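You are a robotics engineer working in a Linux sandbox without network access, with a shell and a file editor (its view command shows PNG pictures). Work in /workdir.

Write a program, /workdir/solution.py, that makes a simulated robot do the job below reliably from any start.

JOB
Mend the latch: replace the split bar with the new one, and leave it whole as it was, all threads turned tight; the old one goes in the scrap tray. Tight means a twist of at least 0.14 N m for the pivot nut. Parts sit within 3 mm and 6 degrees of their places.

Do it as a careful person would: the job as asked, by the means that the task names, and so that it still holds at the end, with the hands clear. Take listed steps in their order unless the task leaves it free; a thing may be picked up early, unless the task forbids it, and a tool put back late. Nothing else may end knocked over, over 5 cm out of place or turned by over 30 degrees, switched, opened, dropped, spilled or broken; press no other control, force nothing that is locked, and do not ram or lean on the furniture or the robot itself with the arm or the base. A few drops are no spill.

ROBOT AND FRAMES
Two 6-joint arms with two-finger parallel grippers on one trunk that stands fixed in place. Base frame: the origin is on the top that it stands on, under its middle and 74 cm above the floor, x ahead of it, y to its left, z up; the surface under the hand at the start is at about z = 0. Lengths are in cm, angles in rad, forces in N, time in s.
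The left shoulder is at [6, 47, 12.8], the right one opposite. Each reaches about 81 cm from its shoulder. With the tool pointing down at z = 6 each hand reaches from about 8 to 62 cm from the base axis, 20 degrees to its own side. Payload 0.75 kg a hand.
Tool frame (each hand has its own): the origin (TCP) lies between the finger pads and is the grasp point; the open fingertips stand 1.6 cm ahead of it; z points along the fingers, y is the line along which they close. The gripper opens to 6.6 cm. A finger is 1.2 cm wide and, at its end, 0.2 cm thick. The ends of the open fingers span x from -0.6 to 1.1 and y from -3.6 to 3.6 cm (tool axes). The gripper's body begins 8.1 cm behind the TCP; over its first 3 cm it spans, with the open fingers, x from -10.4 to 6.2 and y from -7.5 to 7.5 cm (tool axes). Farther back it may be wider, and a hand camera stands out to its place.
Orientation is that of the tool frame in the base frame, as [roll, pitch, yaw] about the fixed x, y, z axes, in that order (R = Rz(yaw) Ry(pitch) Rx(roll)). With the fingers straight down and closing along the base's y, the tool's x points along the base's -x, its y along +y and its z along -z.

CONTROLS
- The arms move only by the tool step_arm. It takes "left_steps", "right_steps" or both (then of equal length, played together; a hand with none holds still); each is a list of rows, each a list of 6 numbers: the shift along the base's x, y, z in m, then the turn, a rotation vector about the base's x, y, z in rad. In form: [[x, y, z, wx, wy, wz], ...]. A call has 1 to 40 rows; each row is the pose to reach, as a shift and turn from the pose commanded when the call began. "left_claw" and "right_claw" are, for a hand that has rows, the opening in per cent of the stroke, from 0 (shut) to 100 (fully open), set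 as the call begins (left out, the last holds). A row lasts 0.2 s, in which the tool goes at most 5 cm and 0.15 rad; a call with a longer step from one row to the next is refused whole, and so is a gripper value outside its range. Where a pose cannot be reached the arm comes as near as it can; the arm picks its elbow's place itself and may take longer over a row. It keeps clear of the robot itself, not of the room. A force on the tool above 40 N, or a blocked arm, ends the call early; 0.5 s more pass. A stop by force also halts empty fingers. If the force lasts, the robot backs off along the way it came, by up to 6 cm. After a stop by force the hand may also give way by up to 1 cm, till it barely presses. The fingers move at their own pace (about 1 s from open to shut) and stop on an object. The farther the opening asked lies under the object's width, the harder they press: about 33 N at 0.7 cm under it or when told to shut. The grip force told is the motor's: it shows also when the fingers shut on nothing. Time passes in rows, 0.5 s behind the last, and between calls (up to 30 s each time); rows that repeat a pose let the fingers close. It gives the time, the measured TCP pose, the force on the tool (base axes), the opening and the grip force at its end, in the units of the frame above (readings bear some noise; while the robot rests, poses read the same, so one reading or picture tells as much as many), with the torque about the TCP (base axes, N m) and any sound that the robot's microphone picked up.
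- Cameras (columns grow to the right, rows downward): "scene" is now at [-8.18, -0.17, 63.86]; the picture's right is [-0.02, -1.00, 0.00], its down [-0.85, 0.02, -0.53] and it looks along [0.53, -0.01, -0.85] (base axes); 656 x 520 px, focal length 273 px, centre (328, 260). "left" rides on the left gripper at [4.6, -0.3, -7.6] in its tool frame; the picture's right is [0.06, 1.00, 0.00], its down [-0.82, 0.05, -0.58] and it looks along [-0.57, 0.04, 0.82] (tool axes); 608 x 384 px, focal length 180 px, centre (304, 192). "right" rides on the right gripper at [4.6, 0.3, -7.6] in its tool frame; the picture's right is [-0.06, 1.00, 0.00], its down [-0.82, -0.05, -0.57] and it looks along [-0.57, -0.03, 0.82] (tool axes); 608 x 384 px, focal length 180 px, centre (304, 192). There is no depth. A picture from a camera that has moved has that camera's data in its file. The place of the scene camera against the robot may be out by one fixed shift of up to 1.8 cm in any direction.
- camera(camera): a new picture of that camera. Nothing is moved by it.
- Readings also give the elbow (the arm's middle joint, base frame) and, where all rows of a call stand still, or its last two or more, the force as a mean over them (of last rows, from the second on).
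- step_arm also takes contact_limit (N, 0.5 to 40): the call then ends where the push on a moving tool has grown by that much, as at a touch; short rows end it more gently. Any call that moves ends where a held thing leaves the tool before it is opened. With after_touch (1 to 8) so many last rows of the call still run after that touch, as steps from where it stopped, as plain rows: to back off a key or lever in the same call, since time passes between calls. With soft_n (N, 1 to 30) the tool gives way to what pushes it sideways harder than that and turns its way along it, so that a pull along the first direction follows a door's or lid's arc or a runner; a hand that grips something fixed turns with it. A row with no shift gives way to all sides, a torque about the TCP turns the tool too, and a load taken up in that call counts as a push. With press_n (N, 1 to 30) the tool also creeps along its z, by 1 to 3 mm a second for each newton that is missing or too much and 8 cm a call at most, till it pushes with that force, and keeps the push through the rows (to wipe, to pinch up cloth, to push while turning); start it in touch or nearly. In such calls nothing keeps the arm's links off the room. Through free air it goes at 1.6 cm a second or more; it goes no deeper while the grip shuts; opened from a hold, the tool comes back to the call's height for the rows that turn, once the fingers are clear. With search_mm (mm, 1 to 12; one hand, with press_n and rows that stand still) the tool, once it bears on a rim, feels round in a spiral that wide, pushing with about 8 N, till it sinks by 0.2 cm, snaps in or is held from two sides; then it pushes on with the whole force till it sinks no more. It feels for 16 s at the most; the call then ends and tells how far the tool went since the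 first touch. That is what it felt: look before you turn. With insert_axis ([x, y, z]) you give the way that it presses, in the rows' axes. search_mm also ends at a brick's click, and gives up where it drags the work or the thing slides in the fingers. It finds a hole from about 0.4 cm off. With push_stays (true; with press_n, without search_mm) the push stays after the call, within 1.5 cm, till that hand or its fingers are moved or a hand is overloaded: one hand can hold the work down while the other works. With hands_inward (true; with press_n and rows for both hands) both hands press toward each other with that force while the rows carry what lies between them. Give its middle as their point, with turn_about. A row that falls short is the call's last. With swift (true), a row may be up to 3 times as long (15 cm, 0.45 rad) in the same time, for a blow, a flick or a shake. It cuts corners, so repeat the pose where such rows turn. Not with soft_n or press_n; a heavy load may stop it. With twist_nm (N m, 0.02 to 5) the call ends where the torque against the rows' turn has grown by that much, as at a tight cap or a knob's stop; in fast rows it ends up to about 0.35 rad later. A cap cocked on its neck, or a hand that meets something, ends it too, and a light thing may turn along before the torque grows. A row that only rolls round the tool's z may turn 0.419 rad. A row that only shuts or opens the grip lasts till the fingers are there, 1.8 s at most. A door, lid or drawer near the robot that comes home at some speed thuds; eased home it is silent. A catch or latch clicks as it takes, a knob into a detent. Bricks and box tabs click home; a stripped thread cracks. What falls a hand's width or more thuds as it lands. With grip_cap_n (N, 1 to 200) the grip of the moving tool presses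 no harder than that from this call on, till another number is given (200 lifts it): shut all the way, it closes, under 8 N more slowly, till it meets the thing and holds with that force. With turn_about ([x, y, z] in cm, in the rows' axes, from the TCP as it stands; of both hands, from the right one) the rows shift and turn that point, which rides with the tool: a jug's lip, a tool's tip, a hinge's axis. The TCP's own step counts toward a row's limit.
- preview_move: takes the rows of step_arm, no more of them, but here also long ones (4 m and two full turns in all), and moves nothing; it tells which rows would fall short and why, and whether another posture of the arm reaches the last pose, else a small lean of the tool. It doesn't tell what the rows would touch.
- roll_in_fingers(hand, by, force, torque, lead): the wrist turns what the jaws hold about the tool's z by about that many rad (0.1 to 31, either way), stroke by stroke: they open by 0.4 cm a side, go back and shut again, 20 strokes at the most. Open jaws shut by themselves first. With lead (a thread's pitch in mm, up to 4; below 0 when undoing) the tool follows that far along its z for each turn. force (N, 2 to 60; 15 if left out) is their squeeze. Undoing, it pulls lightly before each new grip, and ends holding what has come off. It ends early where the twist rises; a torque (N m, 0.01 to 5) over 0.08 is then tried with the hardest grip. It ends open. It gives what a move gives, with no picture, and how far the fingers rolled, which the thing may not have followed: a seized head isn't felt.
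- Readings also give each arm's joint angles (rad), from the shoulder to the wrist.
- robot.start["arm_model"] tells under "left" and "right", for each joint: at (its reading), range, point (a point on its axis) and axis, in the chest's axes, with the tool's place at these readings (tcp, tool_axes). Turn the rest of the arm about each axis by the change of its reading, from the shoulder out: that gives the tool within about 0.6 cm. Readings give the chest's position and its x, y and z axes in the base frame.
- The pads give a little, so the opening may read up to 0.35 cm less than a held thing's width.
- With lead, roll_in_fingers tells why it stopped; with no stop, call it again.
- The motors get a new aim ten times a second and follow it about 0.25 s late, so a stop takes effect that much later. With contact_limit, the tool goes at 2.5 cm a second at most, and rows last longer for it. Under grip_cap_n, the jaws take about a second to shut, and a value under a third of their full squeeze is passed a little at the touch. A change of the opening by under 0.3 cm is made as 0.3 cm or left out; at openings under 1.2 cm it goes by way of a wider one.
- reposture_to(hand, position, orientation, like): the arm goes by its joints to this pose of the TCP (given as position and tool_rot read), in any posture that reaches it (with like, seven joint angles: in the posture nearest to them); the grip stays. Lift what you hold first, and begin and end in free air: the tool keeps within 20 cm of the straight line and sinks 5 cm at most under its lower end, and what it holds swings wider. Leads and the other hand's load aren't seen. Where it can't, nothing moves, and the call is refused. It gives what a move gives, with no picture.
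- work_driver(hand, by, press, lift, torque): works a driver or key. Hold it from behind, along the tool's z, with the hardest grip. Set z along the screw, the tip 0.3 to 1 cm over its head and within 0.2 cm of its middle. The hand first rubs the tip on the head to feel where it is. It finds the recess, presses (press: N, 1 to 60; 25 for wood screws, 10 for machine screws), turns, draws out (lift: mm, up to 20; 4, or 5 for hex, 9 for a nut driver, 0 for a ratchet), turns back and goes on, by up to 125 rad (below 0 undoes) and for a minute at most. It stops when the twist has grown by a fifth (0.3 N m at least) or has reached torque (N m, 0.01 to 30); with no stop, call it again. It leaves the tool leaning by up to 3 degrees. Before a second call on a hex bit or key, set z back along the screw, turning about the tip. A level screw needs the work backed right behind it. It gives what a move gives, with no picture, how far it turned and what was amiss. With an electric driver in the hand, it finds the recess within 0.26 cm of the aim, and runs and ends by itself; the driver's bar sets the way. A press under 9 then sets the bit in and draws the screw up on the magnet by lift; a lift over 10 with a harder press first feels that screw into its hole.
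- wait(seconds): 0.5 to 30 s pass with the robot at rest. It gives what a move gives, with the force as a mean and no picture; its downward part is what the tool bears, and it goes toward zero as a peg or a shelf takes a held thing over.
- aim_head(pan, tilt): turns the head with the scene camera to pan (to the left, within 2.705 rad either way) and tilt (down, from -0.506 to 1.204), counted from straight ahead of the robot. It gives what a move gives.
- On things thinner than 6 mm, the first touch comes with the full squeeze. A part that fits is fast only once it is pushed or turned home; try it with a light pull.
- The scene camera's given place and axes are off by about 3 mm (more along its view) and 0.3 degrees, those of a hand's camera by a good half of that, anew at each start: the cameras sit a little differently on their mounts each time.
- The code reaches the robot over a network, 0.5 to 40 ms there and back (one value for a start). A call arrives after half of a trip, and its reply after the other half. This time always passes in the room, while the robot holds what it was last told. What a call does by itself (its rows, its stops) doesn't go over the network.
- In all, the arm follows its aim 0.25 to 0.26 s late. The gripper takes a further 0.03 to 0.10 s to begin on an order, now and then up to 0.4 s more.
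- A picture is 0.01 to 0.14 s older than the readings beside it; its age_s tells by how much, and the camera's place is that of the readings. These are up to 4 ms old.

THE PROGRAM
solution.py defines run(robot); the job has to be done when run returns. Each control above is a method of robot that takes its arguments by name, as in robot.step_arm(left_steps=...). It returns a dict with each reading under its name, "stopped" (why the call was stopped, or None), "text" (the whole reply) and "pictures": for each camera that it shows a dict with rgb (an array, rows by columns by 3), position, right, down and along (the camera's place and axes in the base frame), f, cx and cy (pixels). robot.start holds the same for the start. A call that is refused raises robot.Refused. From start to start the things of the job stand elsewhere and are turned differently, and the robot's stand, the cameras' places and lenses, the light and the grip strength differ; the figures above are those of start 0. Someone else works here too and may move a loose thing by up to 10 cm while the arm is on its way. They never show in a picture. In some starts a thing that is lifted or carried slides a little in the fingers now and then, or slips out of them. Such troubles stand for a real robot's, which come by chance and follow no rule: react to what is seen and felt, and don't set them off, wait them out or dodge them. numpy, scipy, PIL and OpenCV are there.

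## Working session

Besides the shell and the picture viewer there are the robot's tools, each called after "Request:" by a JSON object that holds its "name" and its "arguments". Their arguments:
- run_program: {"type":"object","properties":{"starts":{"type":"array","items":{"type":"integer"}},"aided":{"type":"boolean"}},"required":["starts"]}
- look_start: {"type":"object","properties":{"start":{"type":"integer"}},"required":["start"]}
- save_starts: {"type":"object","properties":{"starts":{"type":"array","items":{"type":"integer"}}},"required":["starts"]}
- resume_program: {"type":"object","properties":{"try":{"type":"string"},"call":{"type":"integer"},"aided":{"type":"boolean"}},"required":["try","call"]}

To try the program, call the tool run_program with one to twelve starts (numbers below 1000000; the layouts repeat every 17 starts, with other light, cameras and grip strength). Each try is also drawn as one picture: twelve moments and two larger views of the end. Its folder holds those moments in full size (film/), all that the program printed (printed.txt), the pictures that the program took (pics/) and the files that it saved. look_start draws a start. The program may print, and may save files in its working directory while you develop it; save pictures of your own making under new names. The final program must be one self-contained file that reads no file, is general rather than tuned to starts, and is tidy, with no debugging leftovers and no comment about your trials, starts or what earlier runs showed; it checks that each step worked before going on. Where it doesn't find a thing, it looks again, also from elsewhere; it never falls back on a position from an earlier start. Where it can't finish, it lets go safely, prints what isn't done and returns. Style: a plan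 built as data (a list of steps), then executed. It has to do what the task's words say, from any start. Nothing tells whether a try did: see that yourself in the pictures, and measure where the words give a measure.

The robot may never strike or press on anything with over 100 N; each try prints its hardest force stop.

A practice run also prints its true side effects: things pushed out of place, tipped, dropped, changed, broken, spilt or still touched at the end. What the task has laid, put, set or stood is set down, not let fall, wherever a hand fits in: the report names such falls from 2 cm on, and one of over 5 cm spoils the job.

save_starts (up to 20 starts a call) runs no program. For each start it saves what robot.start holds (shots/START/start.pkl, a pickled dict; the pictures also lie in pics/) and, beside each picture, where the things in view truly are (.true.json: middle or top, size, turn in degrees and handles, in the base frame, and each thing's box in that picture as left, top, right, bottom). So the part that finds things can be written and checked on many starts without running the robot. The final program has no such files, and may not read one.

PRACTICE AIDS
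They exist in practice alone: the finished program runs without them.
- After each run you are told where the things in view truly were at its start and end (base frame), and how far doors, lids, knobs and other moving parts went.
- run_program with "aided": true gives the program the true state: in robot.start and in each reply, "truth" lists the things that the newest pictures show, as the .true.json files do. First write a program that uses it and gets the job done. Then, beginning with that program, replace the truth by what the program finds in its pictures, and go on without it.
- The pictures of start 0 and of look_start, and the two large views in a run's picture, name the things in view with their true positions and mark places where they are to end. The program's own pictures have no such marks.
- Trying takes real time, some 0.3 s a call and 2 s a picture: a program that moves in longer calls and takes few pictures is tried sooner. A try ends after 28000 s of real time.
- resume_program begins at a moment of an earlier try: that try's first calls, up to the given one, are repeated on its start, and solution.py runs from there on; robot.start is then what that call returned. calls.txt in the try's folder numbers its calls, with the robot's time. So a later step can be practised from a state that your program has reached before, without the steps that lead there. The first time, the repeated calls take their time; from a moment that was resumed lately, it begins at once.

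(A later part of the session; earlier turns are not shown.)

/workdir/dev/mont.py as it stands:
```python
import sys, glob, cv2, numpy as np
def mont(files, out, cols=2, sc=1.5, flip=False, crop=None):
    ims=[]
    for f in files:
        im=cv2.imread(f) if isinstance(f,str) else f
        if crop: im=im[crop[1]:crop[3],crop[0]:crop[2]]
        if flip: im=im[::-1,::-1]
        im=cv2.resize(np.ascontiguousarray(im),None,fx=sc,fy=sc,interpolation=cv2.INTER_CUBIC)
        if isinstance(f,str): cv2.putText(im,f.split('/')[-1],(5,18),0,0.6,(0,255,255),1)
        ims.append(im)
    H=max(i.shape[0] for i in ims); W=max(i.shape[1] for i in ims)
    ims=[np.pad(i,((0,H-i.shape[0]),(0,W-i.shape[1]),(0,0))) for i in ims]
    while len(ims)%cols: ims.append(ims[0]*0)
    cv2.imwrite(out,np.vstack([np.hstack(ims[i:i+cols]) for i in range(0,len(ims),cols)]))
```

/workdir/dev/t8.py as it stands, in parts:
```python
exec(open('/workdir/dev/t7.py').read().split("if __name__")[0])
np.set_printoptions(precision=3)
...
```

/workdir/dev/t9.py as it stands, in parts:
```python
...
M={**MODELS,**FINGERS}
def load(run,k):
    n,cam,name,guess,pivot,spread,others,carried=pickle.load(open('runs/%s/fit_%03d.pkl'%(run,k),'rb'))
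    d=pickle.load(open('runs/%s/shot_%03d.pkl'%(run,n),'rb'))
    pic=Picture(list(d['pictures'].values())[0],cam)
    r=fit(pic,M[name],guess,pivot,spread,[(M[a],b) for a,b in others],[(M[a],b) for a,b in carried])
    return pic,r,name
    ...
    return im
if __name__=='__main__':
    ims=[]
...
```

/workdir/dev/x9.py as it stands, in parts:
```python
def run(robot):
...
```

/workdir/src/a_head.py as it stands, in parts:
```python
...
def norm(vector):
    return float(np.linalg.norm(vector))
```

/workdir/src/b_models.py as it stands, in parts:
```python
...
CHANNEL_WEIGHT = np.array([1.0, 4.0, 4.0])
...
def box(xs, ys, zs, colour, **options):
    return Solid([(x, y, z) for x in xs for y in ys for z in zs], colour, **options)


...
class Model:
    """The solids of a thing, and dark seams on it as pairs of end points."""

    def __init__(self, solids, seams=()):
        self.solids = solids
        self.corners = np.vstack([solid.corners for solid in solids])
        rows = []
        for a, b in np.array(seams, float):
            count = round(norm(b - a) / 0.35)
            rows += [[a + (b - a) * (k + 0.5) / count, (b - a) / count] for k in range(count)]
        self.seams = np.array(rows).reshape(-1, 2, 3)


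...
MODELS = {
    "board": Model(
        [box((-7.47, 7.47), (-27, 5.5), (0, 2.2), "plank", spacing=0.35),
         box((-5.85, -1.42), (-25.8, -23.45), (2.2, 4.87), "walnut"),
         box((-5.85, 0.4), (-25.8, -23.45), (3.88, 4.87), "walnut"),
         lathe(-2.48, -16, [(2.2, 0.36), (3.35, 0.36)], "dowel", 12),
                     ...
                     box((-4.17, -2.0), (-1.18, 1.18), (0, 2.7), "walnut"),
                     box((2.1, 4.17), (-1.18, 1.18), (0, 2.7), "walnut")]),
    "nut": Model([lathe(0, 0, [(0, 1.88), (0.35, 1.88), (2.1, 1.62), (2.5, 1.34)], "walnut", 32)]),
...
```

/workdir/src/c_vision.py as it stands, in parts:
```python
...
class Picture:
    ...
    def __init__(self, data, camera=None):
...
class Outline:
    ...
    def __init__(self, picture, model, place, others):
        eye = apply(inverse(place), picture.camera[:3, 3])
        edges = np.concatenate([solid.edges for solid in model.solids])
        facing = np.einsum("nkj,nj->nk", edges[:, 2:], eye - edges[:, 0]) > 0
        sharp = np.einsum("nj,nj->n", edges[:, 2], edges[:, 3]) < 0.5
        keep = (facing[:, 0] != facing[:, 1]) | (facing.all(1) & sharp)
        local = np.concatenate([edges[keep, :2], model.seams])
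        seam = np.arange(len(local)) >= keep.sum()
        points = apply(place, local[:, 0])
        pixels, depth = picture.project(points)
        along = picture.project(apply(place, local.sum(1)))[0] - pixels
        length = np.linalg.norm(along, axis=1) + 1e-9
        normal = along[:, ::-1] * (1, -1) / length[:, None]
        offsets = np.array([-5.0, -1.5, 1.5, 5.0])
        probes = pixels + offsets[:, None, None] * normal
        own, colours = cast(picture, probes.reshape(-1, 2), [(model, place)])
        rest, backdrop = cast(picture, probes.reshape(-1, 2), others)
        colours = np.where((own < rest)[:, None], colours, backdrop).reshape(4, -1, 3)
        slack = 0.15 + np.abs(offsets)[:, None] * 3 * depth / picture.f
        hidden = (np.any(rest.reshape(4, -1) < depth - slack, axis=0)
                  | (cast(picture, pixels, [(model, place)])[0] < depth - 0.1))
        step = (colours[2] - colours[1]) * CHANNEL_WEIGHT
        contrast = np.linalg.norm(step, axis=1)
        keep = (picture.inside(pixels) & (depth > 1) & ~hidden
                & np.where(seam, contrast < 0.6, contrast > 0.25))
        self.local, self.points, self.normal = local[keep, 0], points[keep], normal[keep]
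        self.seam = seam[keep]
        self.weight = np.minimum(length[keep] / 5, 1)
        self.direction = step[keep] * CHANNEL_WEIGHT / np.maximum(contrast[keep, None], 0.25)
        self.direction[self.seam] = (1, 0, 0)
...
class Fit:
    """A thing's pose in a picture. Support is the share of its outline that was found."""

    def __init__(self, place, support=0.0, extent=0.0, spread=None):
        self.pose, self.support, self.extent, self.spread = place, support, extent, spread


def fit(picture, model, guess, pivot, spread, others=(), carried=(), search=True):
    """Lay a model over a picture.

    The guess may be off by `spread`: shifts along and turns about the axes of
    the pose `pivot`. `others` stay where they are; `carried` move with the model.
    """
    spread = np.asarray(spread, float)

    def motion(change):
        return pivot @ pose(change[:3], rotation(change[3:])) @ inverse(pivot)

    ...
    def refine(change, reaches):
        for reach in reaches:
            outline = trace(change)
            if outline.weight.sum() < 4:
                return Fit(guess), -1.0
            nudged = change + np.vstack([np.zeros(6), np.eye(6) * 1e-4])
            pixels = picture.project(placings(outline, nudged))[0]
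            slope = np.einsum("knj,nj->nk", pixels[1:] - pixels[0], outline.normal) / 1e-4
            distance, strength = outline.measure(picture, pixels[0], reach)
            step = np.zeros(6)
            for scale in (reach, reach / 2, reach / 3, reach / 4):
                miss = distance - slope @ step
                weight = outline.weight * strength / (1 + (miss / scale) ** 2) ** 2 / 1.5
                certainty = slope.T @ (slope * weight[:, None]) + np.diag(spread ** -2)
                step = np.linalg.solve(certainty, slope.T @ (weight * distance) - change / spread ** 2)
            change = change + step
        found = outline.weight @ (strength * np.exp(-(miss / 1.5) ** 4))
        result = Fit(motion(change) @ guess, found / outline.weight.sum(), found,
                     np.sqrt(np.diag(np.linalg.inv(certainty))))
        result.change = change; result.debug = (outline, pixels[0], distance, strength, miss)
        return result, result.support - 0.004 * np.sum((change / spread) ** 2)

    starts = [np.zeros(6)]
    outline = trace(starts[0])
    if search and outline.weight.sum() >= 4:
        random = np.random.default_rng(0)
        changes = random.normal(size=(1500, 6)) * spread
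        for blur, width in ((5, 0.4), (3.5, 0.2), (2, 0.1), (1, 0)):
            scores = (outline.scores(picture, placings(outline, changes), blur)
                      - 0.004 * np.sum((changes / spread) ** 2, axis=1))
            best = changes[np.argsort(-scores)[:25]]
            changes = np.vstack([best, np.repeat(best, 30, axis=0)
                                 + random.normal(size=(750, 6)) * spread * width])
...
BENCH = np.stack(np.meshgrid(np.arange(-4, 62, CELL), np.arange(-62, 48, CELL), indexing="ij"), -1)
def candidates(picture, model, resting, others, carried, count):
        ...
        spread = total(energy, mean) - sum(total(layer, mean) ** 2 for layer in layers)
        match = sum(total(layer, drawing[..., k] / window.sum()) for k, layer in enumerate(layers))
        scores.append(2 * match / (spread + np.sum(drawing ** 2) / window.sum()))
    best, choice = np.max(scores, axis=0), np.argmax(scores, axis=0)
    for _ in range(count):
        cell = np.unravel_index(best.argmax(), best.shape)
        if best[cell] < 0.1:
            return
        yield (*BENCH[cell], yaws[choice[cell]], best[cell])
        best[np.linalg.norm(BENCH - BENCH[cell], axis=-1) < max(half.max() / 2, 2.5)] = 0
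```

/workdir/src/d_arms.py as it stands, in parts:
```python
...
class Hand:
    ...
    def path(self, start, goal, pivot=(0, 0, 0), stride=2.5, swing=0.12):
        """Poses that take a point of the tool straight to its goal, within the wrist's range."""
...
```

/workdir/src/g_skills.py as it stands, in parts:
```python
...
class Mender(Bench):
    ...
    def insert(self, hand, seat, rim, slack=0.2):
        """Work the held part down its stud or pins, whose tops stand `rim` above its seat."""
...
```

View /workdir/v/a.png

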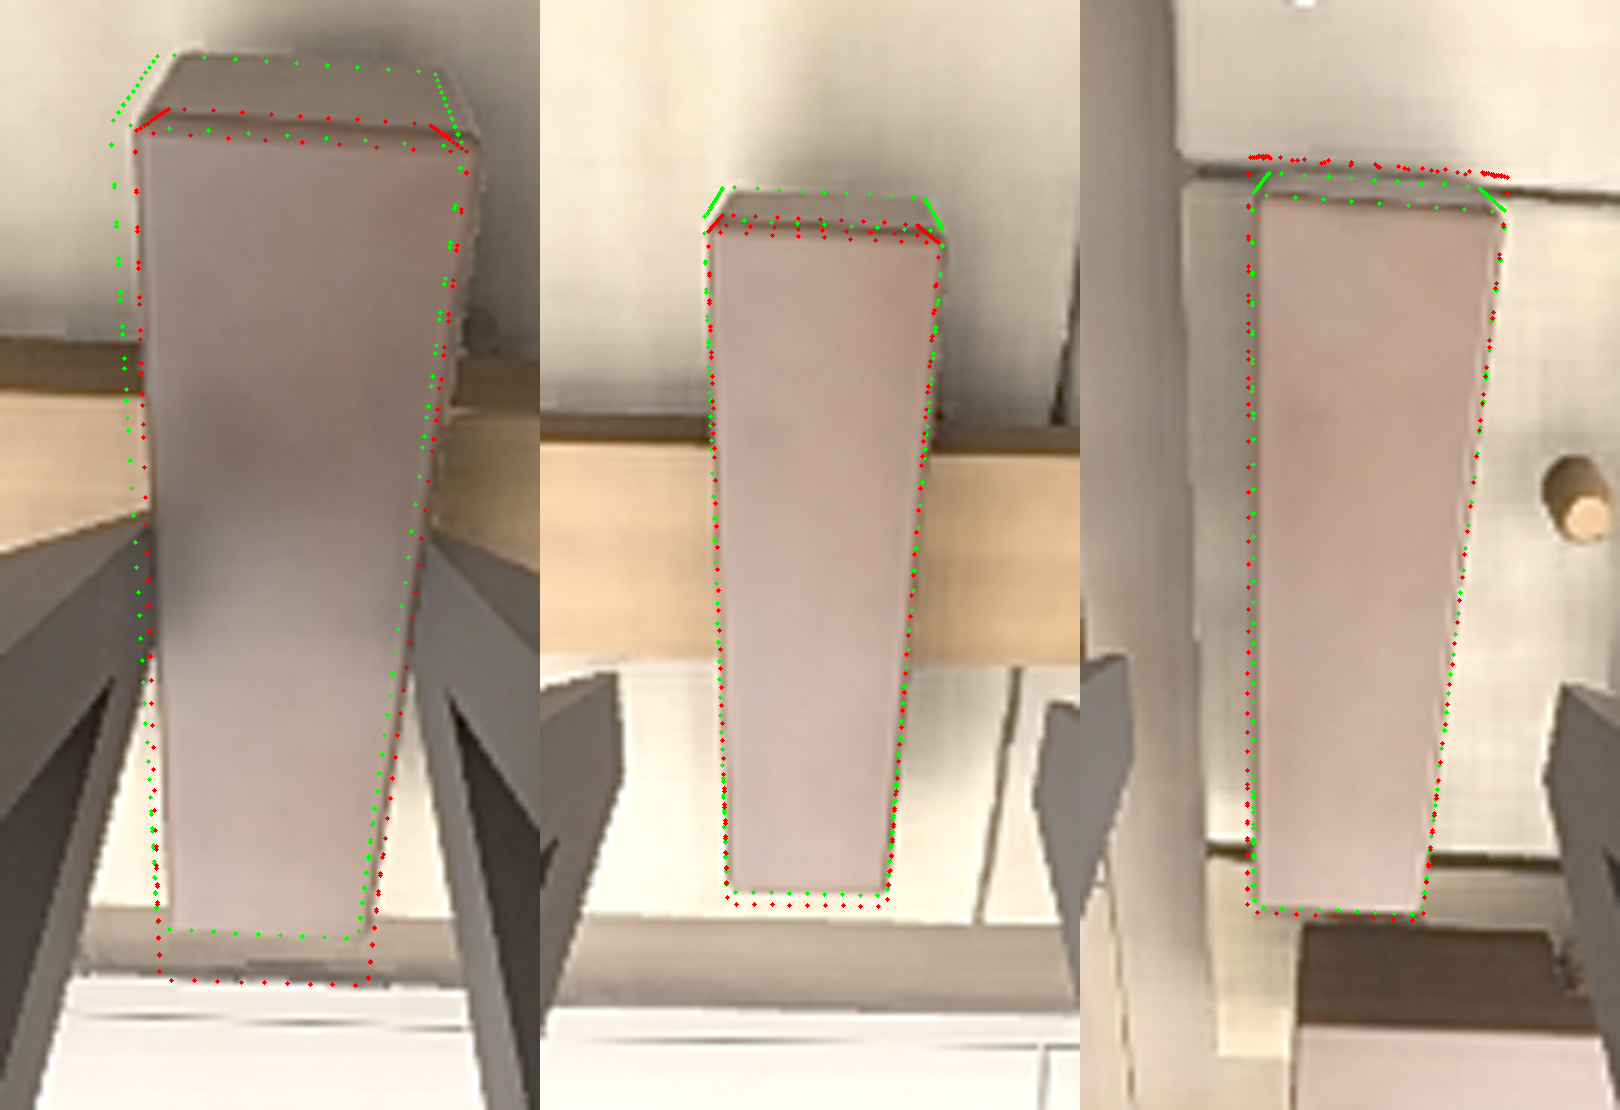

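```bash
cd /workdir && cp -r src dev/src_old1 && python3 - <<'EOF'
import re
p='src/c_vision.py'; s=open(p).read()
old=s[s.index("        found = outline.weight @ (strength"):s.index("    starts = [np.zeros(6)]")]
new='''        borne = outline.weight * strength * np.exp(-(miss / 1.5) ** 4)
        result = Fit(motion(change) @ guess, share(slope[:, :2], borne, outline.weight), borne.sum())
        result.change = change; result.debug = (outline, pixels[0], distance, strength, miss)
        return result, result.support - 0.004 * np.sum((change / spread) ** 2)

'''
s=s.replace(old,new)
s=s.replace('''    def __init__(self, place, support=0.0, extent=0.0, spread=None):
        self.pose, self.support, self.extent, self.spread = place, support, extent, spread

''','''    def __init__(self, place, support=0.0, extent=0.0):
        self.pose, self.support, self.extent = place, support, extent


def share(slope, borne, weight):
    """The share of an outline that is borne out, with extra weight on its weakest direction."""
    overall = borne.sum() / weight.sum()
    units = slope / (np.linalg.norm(slope, axis=1, keepdims=True) + 1e-9)
    found = (units.T * borne) @ units + 2 * overall * np.eye(2)
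    wanted = (units.T * weight) @ units + 2 * np.eye(2)
    return 0.7 * overall + 0.3 * np.linalg.eigvals(np.linalg.solve(wanted, found)).real.min()

''')
s=s.replace("def fit(picture, model, guess, pivot, spread, others=(), carried=(), search=True):","def fit(picture, model, guess, pivot, spread, others=(), carried=()):")
s=s.replace("    if search and outline.weight.sum() >= 4:","    if outline.weight.sum() >= 4:")
s=s.replace("[0]\n\n\n\nCELL","[0]\n\n\nCELL")
s=s.replace("        yield (*BENCH[cell], yaws[choice[cell]], best[cell])","        yield (*BENCH[cell], yaws[choice[cell]])")
open(p,'w').write(s)
EOF
for n in "new bar" "old bar" staple nut board tray; do echo == $n; python3 dev/refit.py "$n" runs/012_start1 runs/014_start1 runs/019_start1 runs/020_start1 | awk '{printf "%s/%s ", $3, $5} END {print ""}'; done
```

```text
== new bar
0.88/107 0.89/112 0.94/110 0.92/104 0.99/33 0.87/107 0.90/105 0.94/110 0.95/110 0.95/109 0.95/109 0.95/110 0.93/106 0.94/109 0.94/109 0.95/107 0.97/112 
== old bar
0.83/94 0.83/99 0.94/111 0.97/119 0.83/143 0.86/105 0.88/101 0.95/110 0.94/113 
== staple
0.95/105 0.93/96 0.77/96 0.80/86 0.86/105 0.91/90 0.89/97 0.91/99 0.72/80 0.72/80 0.75/82 0.73/81 0.71/79 0.70/78 0.71/79 0.78/86 
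== nut
1.00/29 0.98/34 0.72/25 0.78/26 0.81/27 0.82/27 0.75/26 0.75/25 0.78/26 0.78/26 0.84/29 0.82/26 0.80/27 0.81/27 0.79/26 0.70/24 
== board
0.98/275 0.93/234 0.91/184 0.93/105 0.93/168 0.97/172 0.98/180 0.95/152 0.94/128 0.99/122 0.81/95 0.84/145 0.70/152 0.87/225 0.70/103 0.79/38 0.64/14 0.80/41 0.98/119 1.00/96 1.00/106 0.61/150 0.77/187 0.85/15 0.81/56 0.99/119 0.98/122 0.98/117 0.99/117 0.99/118 0.98/119 0.96/117 0.96/118 0.96/133 0.97/191 0.95/160 0.92/166 0.88/112 0.94/247 0.92/193 0.84/155 0.83/154 0.81/153 0.81/152 0.78/149 0.78/150 0.75/146 0.95/244 0.78/125 0.76/121 0.72/100 1.00/112 1.00/97 1.00/97 0.99/97 1.00/98 1.00/99 1.00/99 1.00/95 1.00/95 1.00/96 1.00/93 1.00/93 1.00/117 
== tray
0.99/77 
```

```bash
cd /workdir && python3 dev/refit.py board runs/012_start1 runs/014_start1 runs/019_start1 | awk '$3<0.8' ; python3 - <<'EOF'
import sys; sys.path.insert(0,'/workdir/dev')
from mont import mont
import subprocess
out=subprocess.run("python3 dev/refit.py board runs/012_start1 runs/014_start1 | awk '$3<0.78 && $5>50 {print $1}'",shell=True,capture_output=True,text=True,cwd='/workdir').stdout.split()
print(out)
mont(['/workdir/runs/'+o.replace('.pkl','.jpg') for o in out][:4],'/workdir/v/a.png',2,0.9)
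EOF
```

```text
012_start1/fit_021.pkl sup 0.70 ext 152 
012_start1/fit_027.pkl sup 0.70 ext 103 
012_start1/fit_029.pkl sup 0.79 ext  38 
012_start1/fit_031.pkl sup 0.64 ext  14 
014_start1/fit_003.pkl sup 0.61 ext 150 
014_start1/fit_004.pkl sup 0.77 ext 187 
019_start1/fit_033.pkl sup 0.78 ext 149 
019_start1/fit_035.pkl sup 0.78 ext 150 
019_start1/fit_037.pkl sup 0.75 ext 146 
019_start1/fit_041.pkl sup 0.78 ext 125 
019_start1/fit_043.pkl sup 0.76 ext 121 
019_start1/fit_045.pkl sup 0.72 ext 100 
['012_start1/fit_021.pkl', '012_start1/fit_027.pkl', '014_start1/fit_003.pkl', '014_start1/fit_004.pkl']
```

View /workdir/v/a.png

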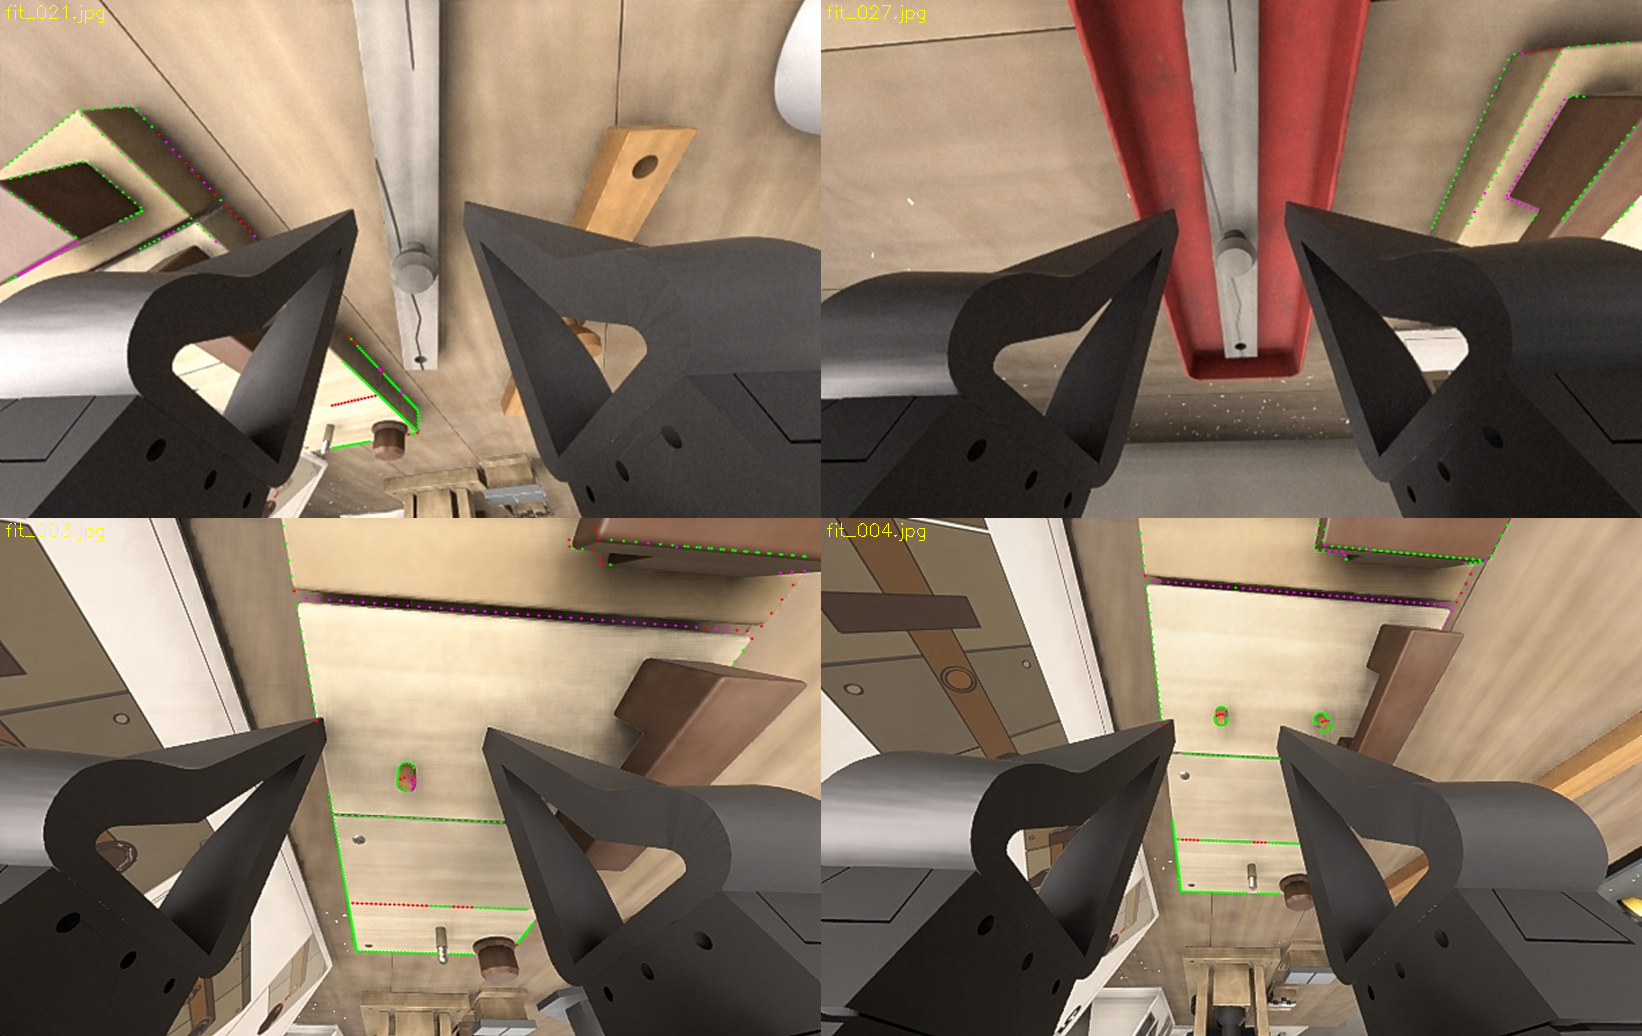

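```bash
cd /workdir && cat > dev/show.py <<'EOF'
"""show.py run k [k...]: redo saved fits with the current source and draw them to v/a.png"""
import sys; sys.path.insert(0,'dev')
from t9 import *
import os
if os.environ.get('PATCH'): exec(os.environ['PATCH']); M.update(MODELS)
def drawfit(pic, r, sc=1.5):
    im = cv2.resize(np.clip(pic.rgb[..., ::-1] - 6, 0, 255).astype('u1'), None, fx=sc, fy=sc, interpolation=cv2.INTER_CUBIC)
    if hasattr(r, 'debug'):
        o, px, dist, st, miss = r.debug
        for p, n, d, s, m in zip(px, o.normal, dist, st, miss):
            q = (p + n * (d - m) + .5) * sc - .5
            cv2.circle(im, tuple((q * 16).astype(int)), 18, (0, 255, 0) if s > .5 and abs(m) < 1.3 else ((0, 0, 255) if s <= .5 else (255, 0, 255)), -1, cv2.LINE_AA, 4)
    return im
if __name__=='__main__':
    ims=[]
    for k in sys.argv[2:]:
        pic,r,name=load(sys.argv[1],int(k)); im=drawfit(pic,r,1.3)
        cv2.putText(im,'%s %s sup %.2f ext %.0f'%(k,name,r.support,r.extent),(5,18),0,0.6,(0,255,255),1); ims.append(im)
    mont(ims,'v/a.png',2,1)
EOF
python3 dev/show.py 019_start1 41 45 37 42
```

```text
(no output)
```

View /workdir/v/a.png

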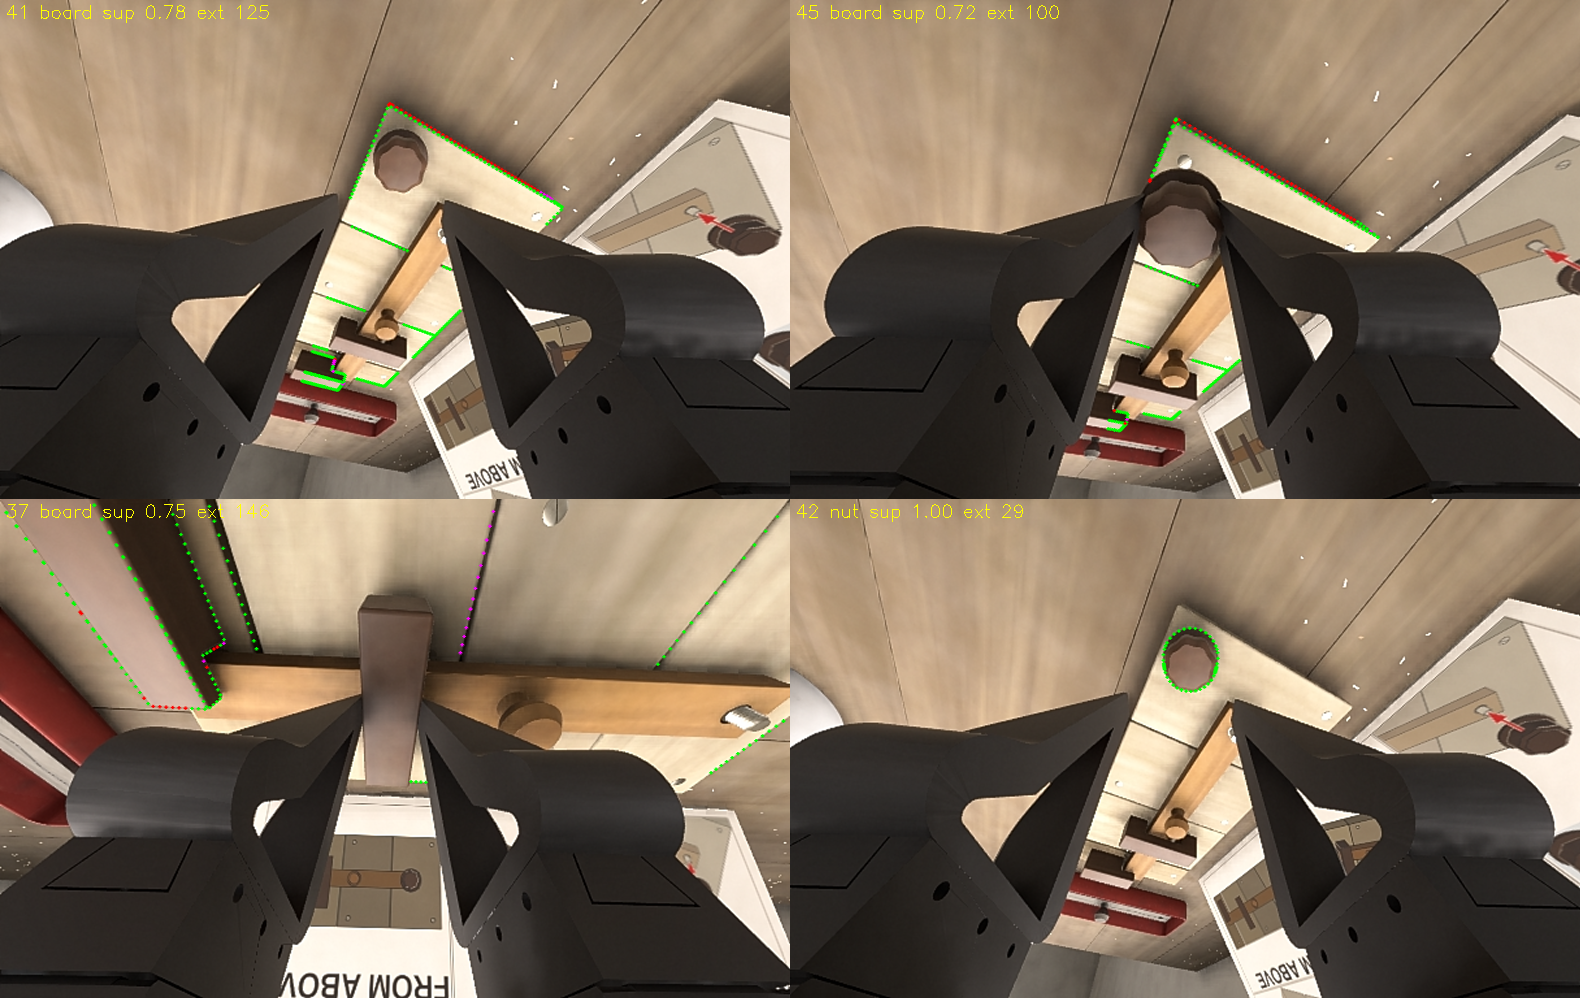

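```bash
cd /workdir && python3 - <<'EOF'
p='src/c_vision.py'; s=open(p).read()
s=s.replace("step = (colours[2] - colours[1]) * CHANNEL_WEIGHT","step = np.tensordot((-0.35, -0.65, 0.65, 0.35), colours, 1) * CHANNEL_WEIGHT")
open(p,'w').write(s)
EOF
for n in "new bar" "old bar" nut board tray; do echo == $n; python3 dev/refit.py "$n" runs/012_start1 runs/014_start1 runs/019_start1 runs/020_start1 | awk '{printf "%s/%s ", $3, $5} END {print ""}'; done; python3 dev/refit.py staple runs/012_start1 runs/019_start1;  python3 dev/refit.py "new bar" runs/014_start1 runs/019_start1
```

```text
== new bar
0.88/109 0.88/114 0.91/111 0.92/108 0.99/33 0.87/110 0.90/108 0.94/112 0.94/112 0.94/111 0.94/112 0.94/112 0.94/109 0.94/111 0.94/111 0.94/109 0.95/114 
== old bar
0.81/96 0.83/102 0.92/114 0.95/120 0.85/143 0.85/105 0.86/101 0.91/109 0.92/111 
== nut
1.00/29 0.98/34 0.74/25 0.79/27 0.80/27 0.81/27 0.75/26 0.75/25 0.73/25 0.73/24 0.82/28 0.76/25 0.81/27 0.80/27 0.81/27 0.70/25 
== board
0.98/271 0.93/234 0.91/184 0.94/106 0.93/169 0.97/171 0.97/178 0.96/151 0.94/128 0.99/122 0.80/88 0.84/145 0.72/166 0.87/235 0.74/115 0.79/38 0.64/14 0.80/41 0.98/120 1.00/96 1.00/106 0.61/155 0.73/193 0.85/15 0.81/56 0.99/119 0.98/120 0.98/116 0.99/116 0.99/117 0.98/117 0.96/115 0.96/115 0.96/128 0.97/186 0.95/162 0.93/168 0.88/113 0.94/247 0.91/193 0.82/155 0.82/154 0.79/152 0.79/152 0.76/149 0.76/149 0.74/147 0.95/244 0.96/118 0.94/111 0.94/97 1.00/112 1.00/97 1.00/97 0.99/97 1.00/98 1.00/99 1.00/99 1.00/95 1.00/95 1.00/96 1.00/93 1.00/93 1.00/117 
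== tray
0.99/78 
012_start1/fit_004.pkl sup 0.88 ext 106 err [-0.07  0.06  0.07] yaw -89.6 (true -90.0) tilt 1.0 (true 1)
012_start1/fit_006.pkl sup 0.86 ext  98 err [-0.13 -0.06 -0.07] yaw -180.7 (true 180.0) tilt 2.7 (true 2)
012_start1/fit_008.pkl sup 0.77 ext  96 err [-0.07  0.19  0.28] yaw -180.3 (true 180.0) tilt 0.8 (true 0)
019_start1/fit_016.pkl sup 0.82 ext  88 err [-0.08  0.22  0.45] yaw -180.4 (true 180.0) tilt 2.2 (true 0)
019_start1/fit_018.pkl sup 0.86 ext 105 err [-0.08  0.24  0.26] yaw -180.4 (true 180.0) tilt 2.8 (true 0)
019_start1/fit_020.pkl sup 0.86 ext  93 err [ 0.   -0.   -0.04] yaw -179.7 (true -180.0) tilt 1.8 (true 1)
019_start1/fit_022.pkl sup 0.84 ext  99 err [-0.01  0.04 -0.03] yaw -89.9 (true -90.0) tilt 3.2 (true 2)
019_start1/fit_024.pkl sup 0.85 ext 100 err [0.05 0.09 0.05] yaw -90.0 (true -90.0) tilt 0.1 (true 1)
019_start1/fit_026.pkl sup 0.70 ext  82 err [0.1  0.09 0.11] yaw -90.6 (true -91.0) tilt 7.3 (true 1)
019_start1/fit_028.pkl sup 0.70 ext  82 err [0.09 0.09 0.12] yaw -90.6 (true -91.0) tilt 7.4 (true 1)
019_start1/fit_030.pkl sup 0.73 ext  85 err [0.14 0.07 0.07] yaw -90.6 (true -91.0) tilt 7.6 (true 1)
019_start1/fit_032.pkl sup 0.70 ext  82 err [0.14 0.08 0.07] yaw -90.4 (true -91.0) tilt 7.6 (true 1)
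019_start1/fit_034.pkl sup 0.68 ext  81 err [0.15 0.08 0.15] yaw -90.2 (true -90.0) tilt 7.7 (true 1)
019_start1/fit_036.pkl sup 0.69 ext  81 err [0.16 0.06 0.14] yaw -90.1 (true -90.0) tilt 7.7 (true 1)
019_start1/fit_038.pkl sup 0.66 ext  80 err [0.04 0.08 0.35] yaw -90.9 (true -90.0) tilt 4.4 (true 0)
019_start1/fit_040.pkl sup 0.77 ext  86 err [ 0.18 -0.02 -0.18] yaw -90.1 (true -90.0) tilt 3.6 (true 0)
014_start1/fit_005.pkl sup 0.99 ext  33 err [-0.34  0.19 -0.22] yaw 66.3 (true 68.0) tilt 0.4 (true 0)
014_start1/fit_007.pkl sup 0.87 ext 110 err [-1.01  0.39 -0.38] yaw 68.4 (true 68.0) tilt 0.8 (true 0)
014_start1/fit_009.pkl sup 0.90 ext 108 err [-0.56  0.14  0.13] yaw 68.2 (true 69.0) tilt 1.9 (true 0)
014_start1/fit_011.pkl sup 0.94 ext 112 err [-0.22 -0.09 -0.05] yaw -84.0 (true -84.0) tilt 2.6 (true 3)
014_start1/fit_013.pkl sup 0.94 ext 112 err [-0.06 -0.09 -0.02] yaw -84.6 (true -85.0) tilt 0.6 (true 0)
014_start1/fit_015.pkl sup 0.94 ext 111 err [-0.02 -0.11 -0.02] yaw -84.3 (true -84.0) tilt 0.4 (true 1)
019_start1/fit_002.pkl sup 0.94 ext 112 err [-0.12 -0.11 -0.02] yaw -84.3 (true -84.0) tilt 0.5 (true 1)
019_start1/fit_004.pkl sup 0.94 ext 112 err [-0.11 -0.11 -0.02] yaw -84.3 (true -84.0) tilt 0.5 (true 1)
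019_start1/fit_006.pkl sup 0.94 ext 109 err [-0.06 -0.09 -0.01] yaw -84.5 (true -85.0) tilt 1.4 (true 1)
019_start1/fit_008.pkl sup 0.94 ext 111 err [-0.05 -0.03 -0.02] yaw -84.7 (true -85.0) tilt 0.5 (true 1)
019_start1/fit_010.pkl sup 0.94 ext 111 err [-0.05 -0.03 -0.02] yaw -84.7 (true -85.0) tilt 0.7 (true 1)
019_start1/fit_012.pkl sup 0.94 ext 109 err [-0.01 -0.05 -0.  ] yaw -89.2 (true -89.0) tilt 1.2 (true 1)
019_start1/fit_014.pkl sup 0.95 ext 114 err [-0.04 -0.03  0.01] yaw -89.3 (true -89.0) tilt 1.2 (true 0)
```

```bash
cd /workdir && python3 - <<'EOF'
p='src/b_models.py'; s=open(p).read()
s=s.replace('''    """The solids of a thing, and dark seams on it as pairs of end points."""

    def __init__(self, solids, seams=()):
        self.solids = solids
''','''    """The solids of a thing, the dark seams on it, and whether its faces differ in shade."""

    def __init__(self, solids, seams=(), creased=True):
        self.solids, self.creased = solids, creased
''')
s=s.replace('''box((2.1, 4.17), (-1.18, 1.18), (0, 2.7), "walnut")]),''','''box((2.1, 4.17), (-1.18, 1.18), (0, 2.7), "walnut")], creased=False),''')
open(p,'w').write(s)
p='src/c_vision.py'; s=open(p).read()
s=s.replace('''sharp = np.einsum("nj,nj->n", edges[:, 2], edges[:, 3]) < 0.5''','''sharp = model.creased & (np.einsum("nj,nj->n", edges[:, 2], edges[:, 3]) < 0.5)''')
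open(p,'w').write(s)
EOF
python3 dev/refit.py staple runs/012_start1 runs/019_start1; python3 dev/show.py 019_start1 16 24 26 38
```

```text
012_start1/fit_004.pkl sup 0.89 ext  92 err [-0.11  0.06  0.06] yaw -89.7 (true -90.0) tilt 0.0 (true 1)
012_start1/fit_006.pkl sup 0.85 ext  82 err [-0.13 -0.04 -0.07] yaw -180.7 (true 180.0) tilt 2.6 (true 2)
012_start1/fit_008.pkl sup 0.74 ext  83 err [-0.07  0.18  0.27] yaw -180.2 (true 180.0) tilt 0.6 (true 0)
019_start1/fit_016.pkl sup 0.77 ext  74 err [-0.08  0.2   0.46] yaw -180.4 (true 180.0) tilt 1.8 (true 0)
019_start1/fit_018.pkl sup 0.85 ext  89 err [-0.08  0.22  0.25] yaw -180.3 (true 180.0) tilt 2.5 (true 0)
019_start1/fit_020.pkl sup 0.81 ext  75 err [-0.    0.01 -0.03] yaw -179.7 (true -180.0) tilt 1.2 (true 1)
019_start1/fit_022.pkl sup 0.80 ext  81 err [-0.03  0.04 -0.05] yaw -89.9 (true -90.0) tilt 2.6 (true 2)
019_start1/fit_024.pkl sup 0.80 ext  81 err [0.04 0.09 0.03] yaw -90.0 (true -90.0) tilt 0.4 (true 1)
019_start1/fit_026.pkl sup 0.74 ext  68 err [0.02 0.08 0.13] yaw -90.7 (true -91.0) tilt 8.2 (true 1)
019_start1/fit_028.pkl sup 0.75 ext  76 err [0.04 0.08 0.08] yaw -90.6 (true -91.0) tilt 9.3 (true 1)
019_start1/fit_030.pkl sup 0.75 ext  77 err [0.08 0.06 0.07] yaw -90.7 (true -91.0) tilt 8.8 (true 1)
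019_start1/fit_032.pkl sup 0.74 ext  76 err [0.08 0.08 0.04] yaw -90.5 (true -91.0) tilt 9.2 (true 1)
019_start1/fit_034.pkl sup 0.72 ext  72 err [0.07 0.07 0.2 ] yaw -90.4 (true -90.0) tilt 8.0 (true 1)
019_start1/fit_036.pkl sup 0.73 ext  74 err [0.11 0.06 0.12] yaw -90.1 (true -90.0) tilt 9.0 (true 1)
019_start1/fit_038.pkl sup 0.67 ext  66 err [0.14 0.06 0.13] yaw -90.3 (true -90.0) tilt 7.7 (true 0)
019_start1/fit_040.pkl sup 0.76 ext  73 err [ 0.1  -0.02 -0.27] yaw -90.2 (true -90.0) tilt 3.8 (true 0)
```

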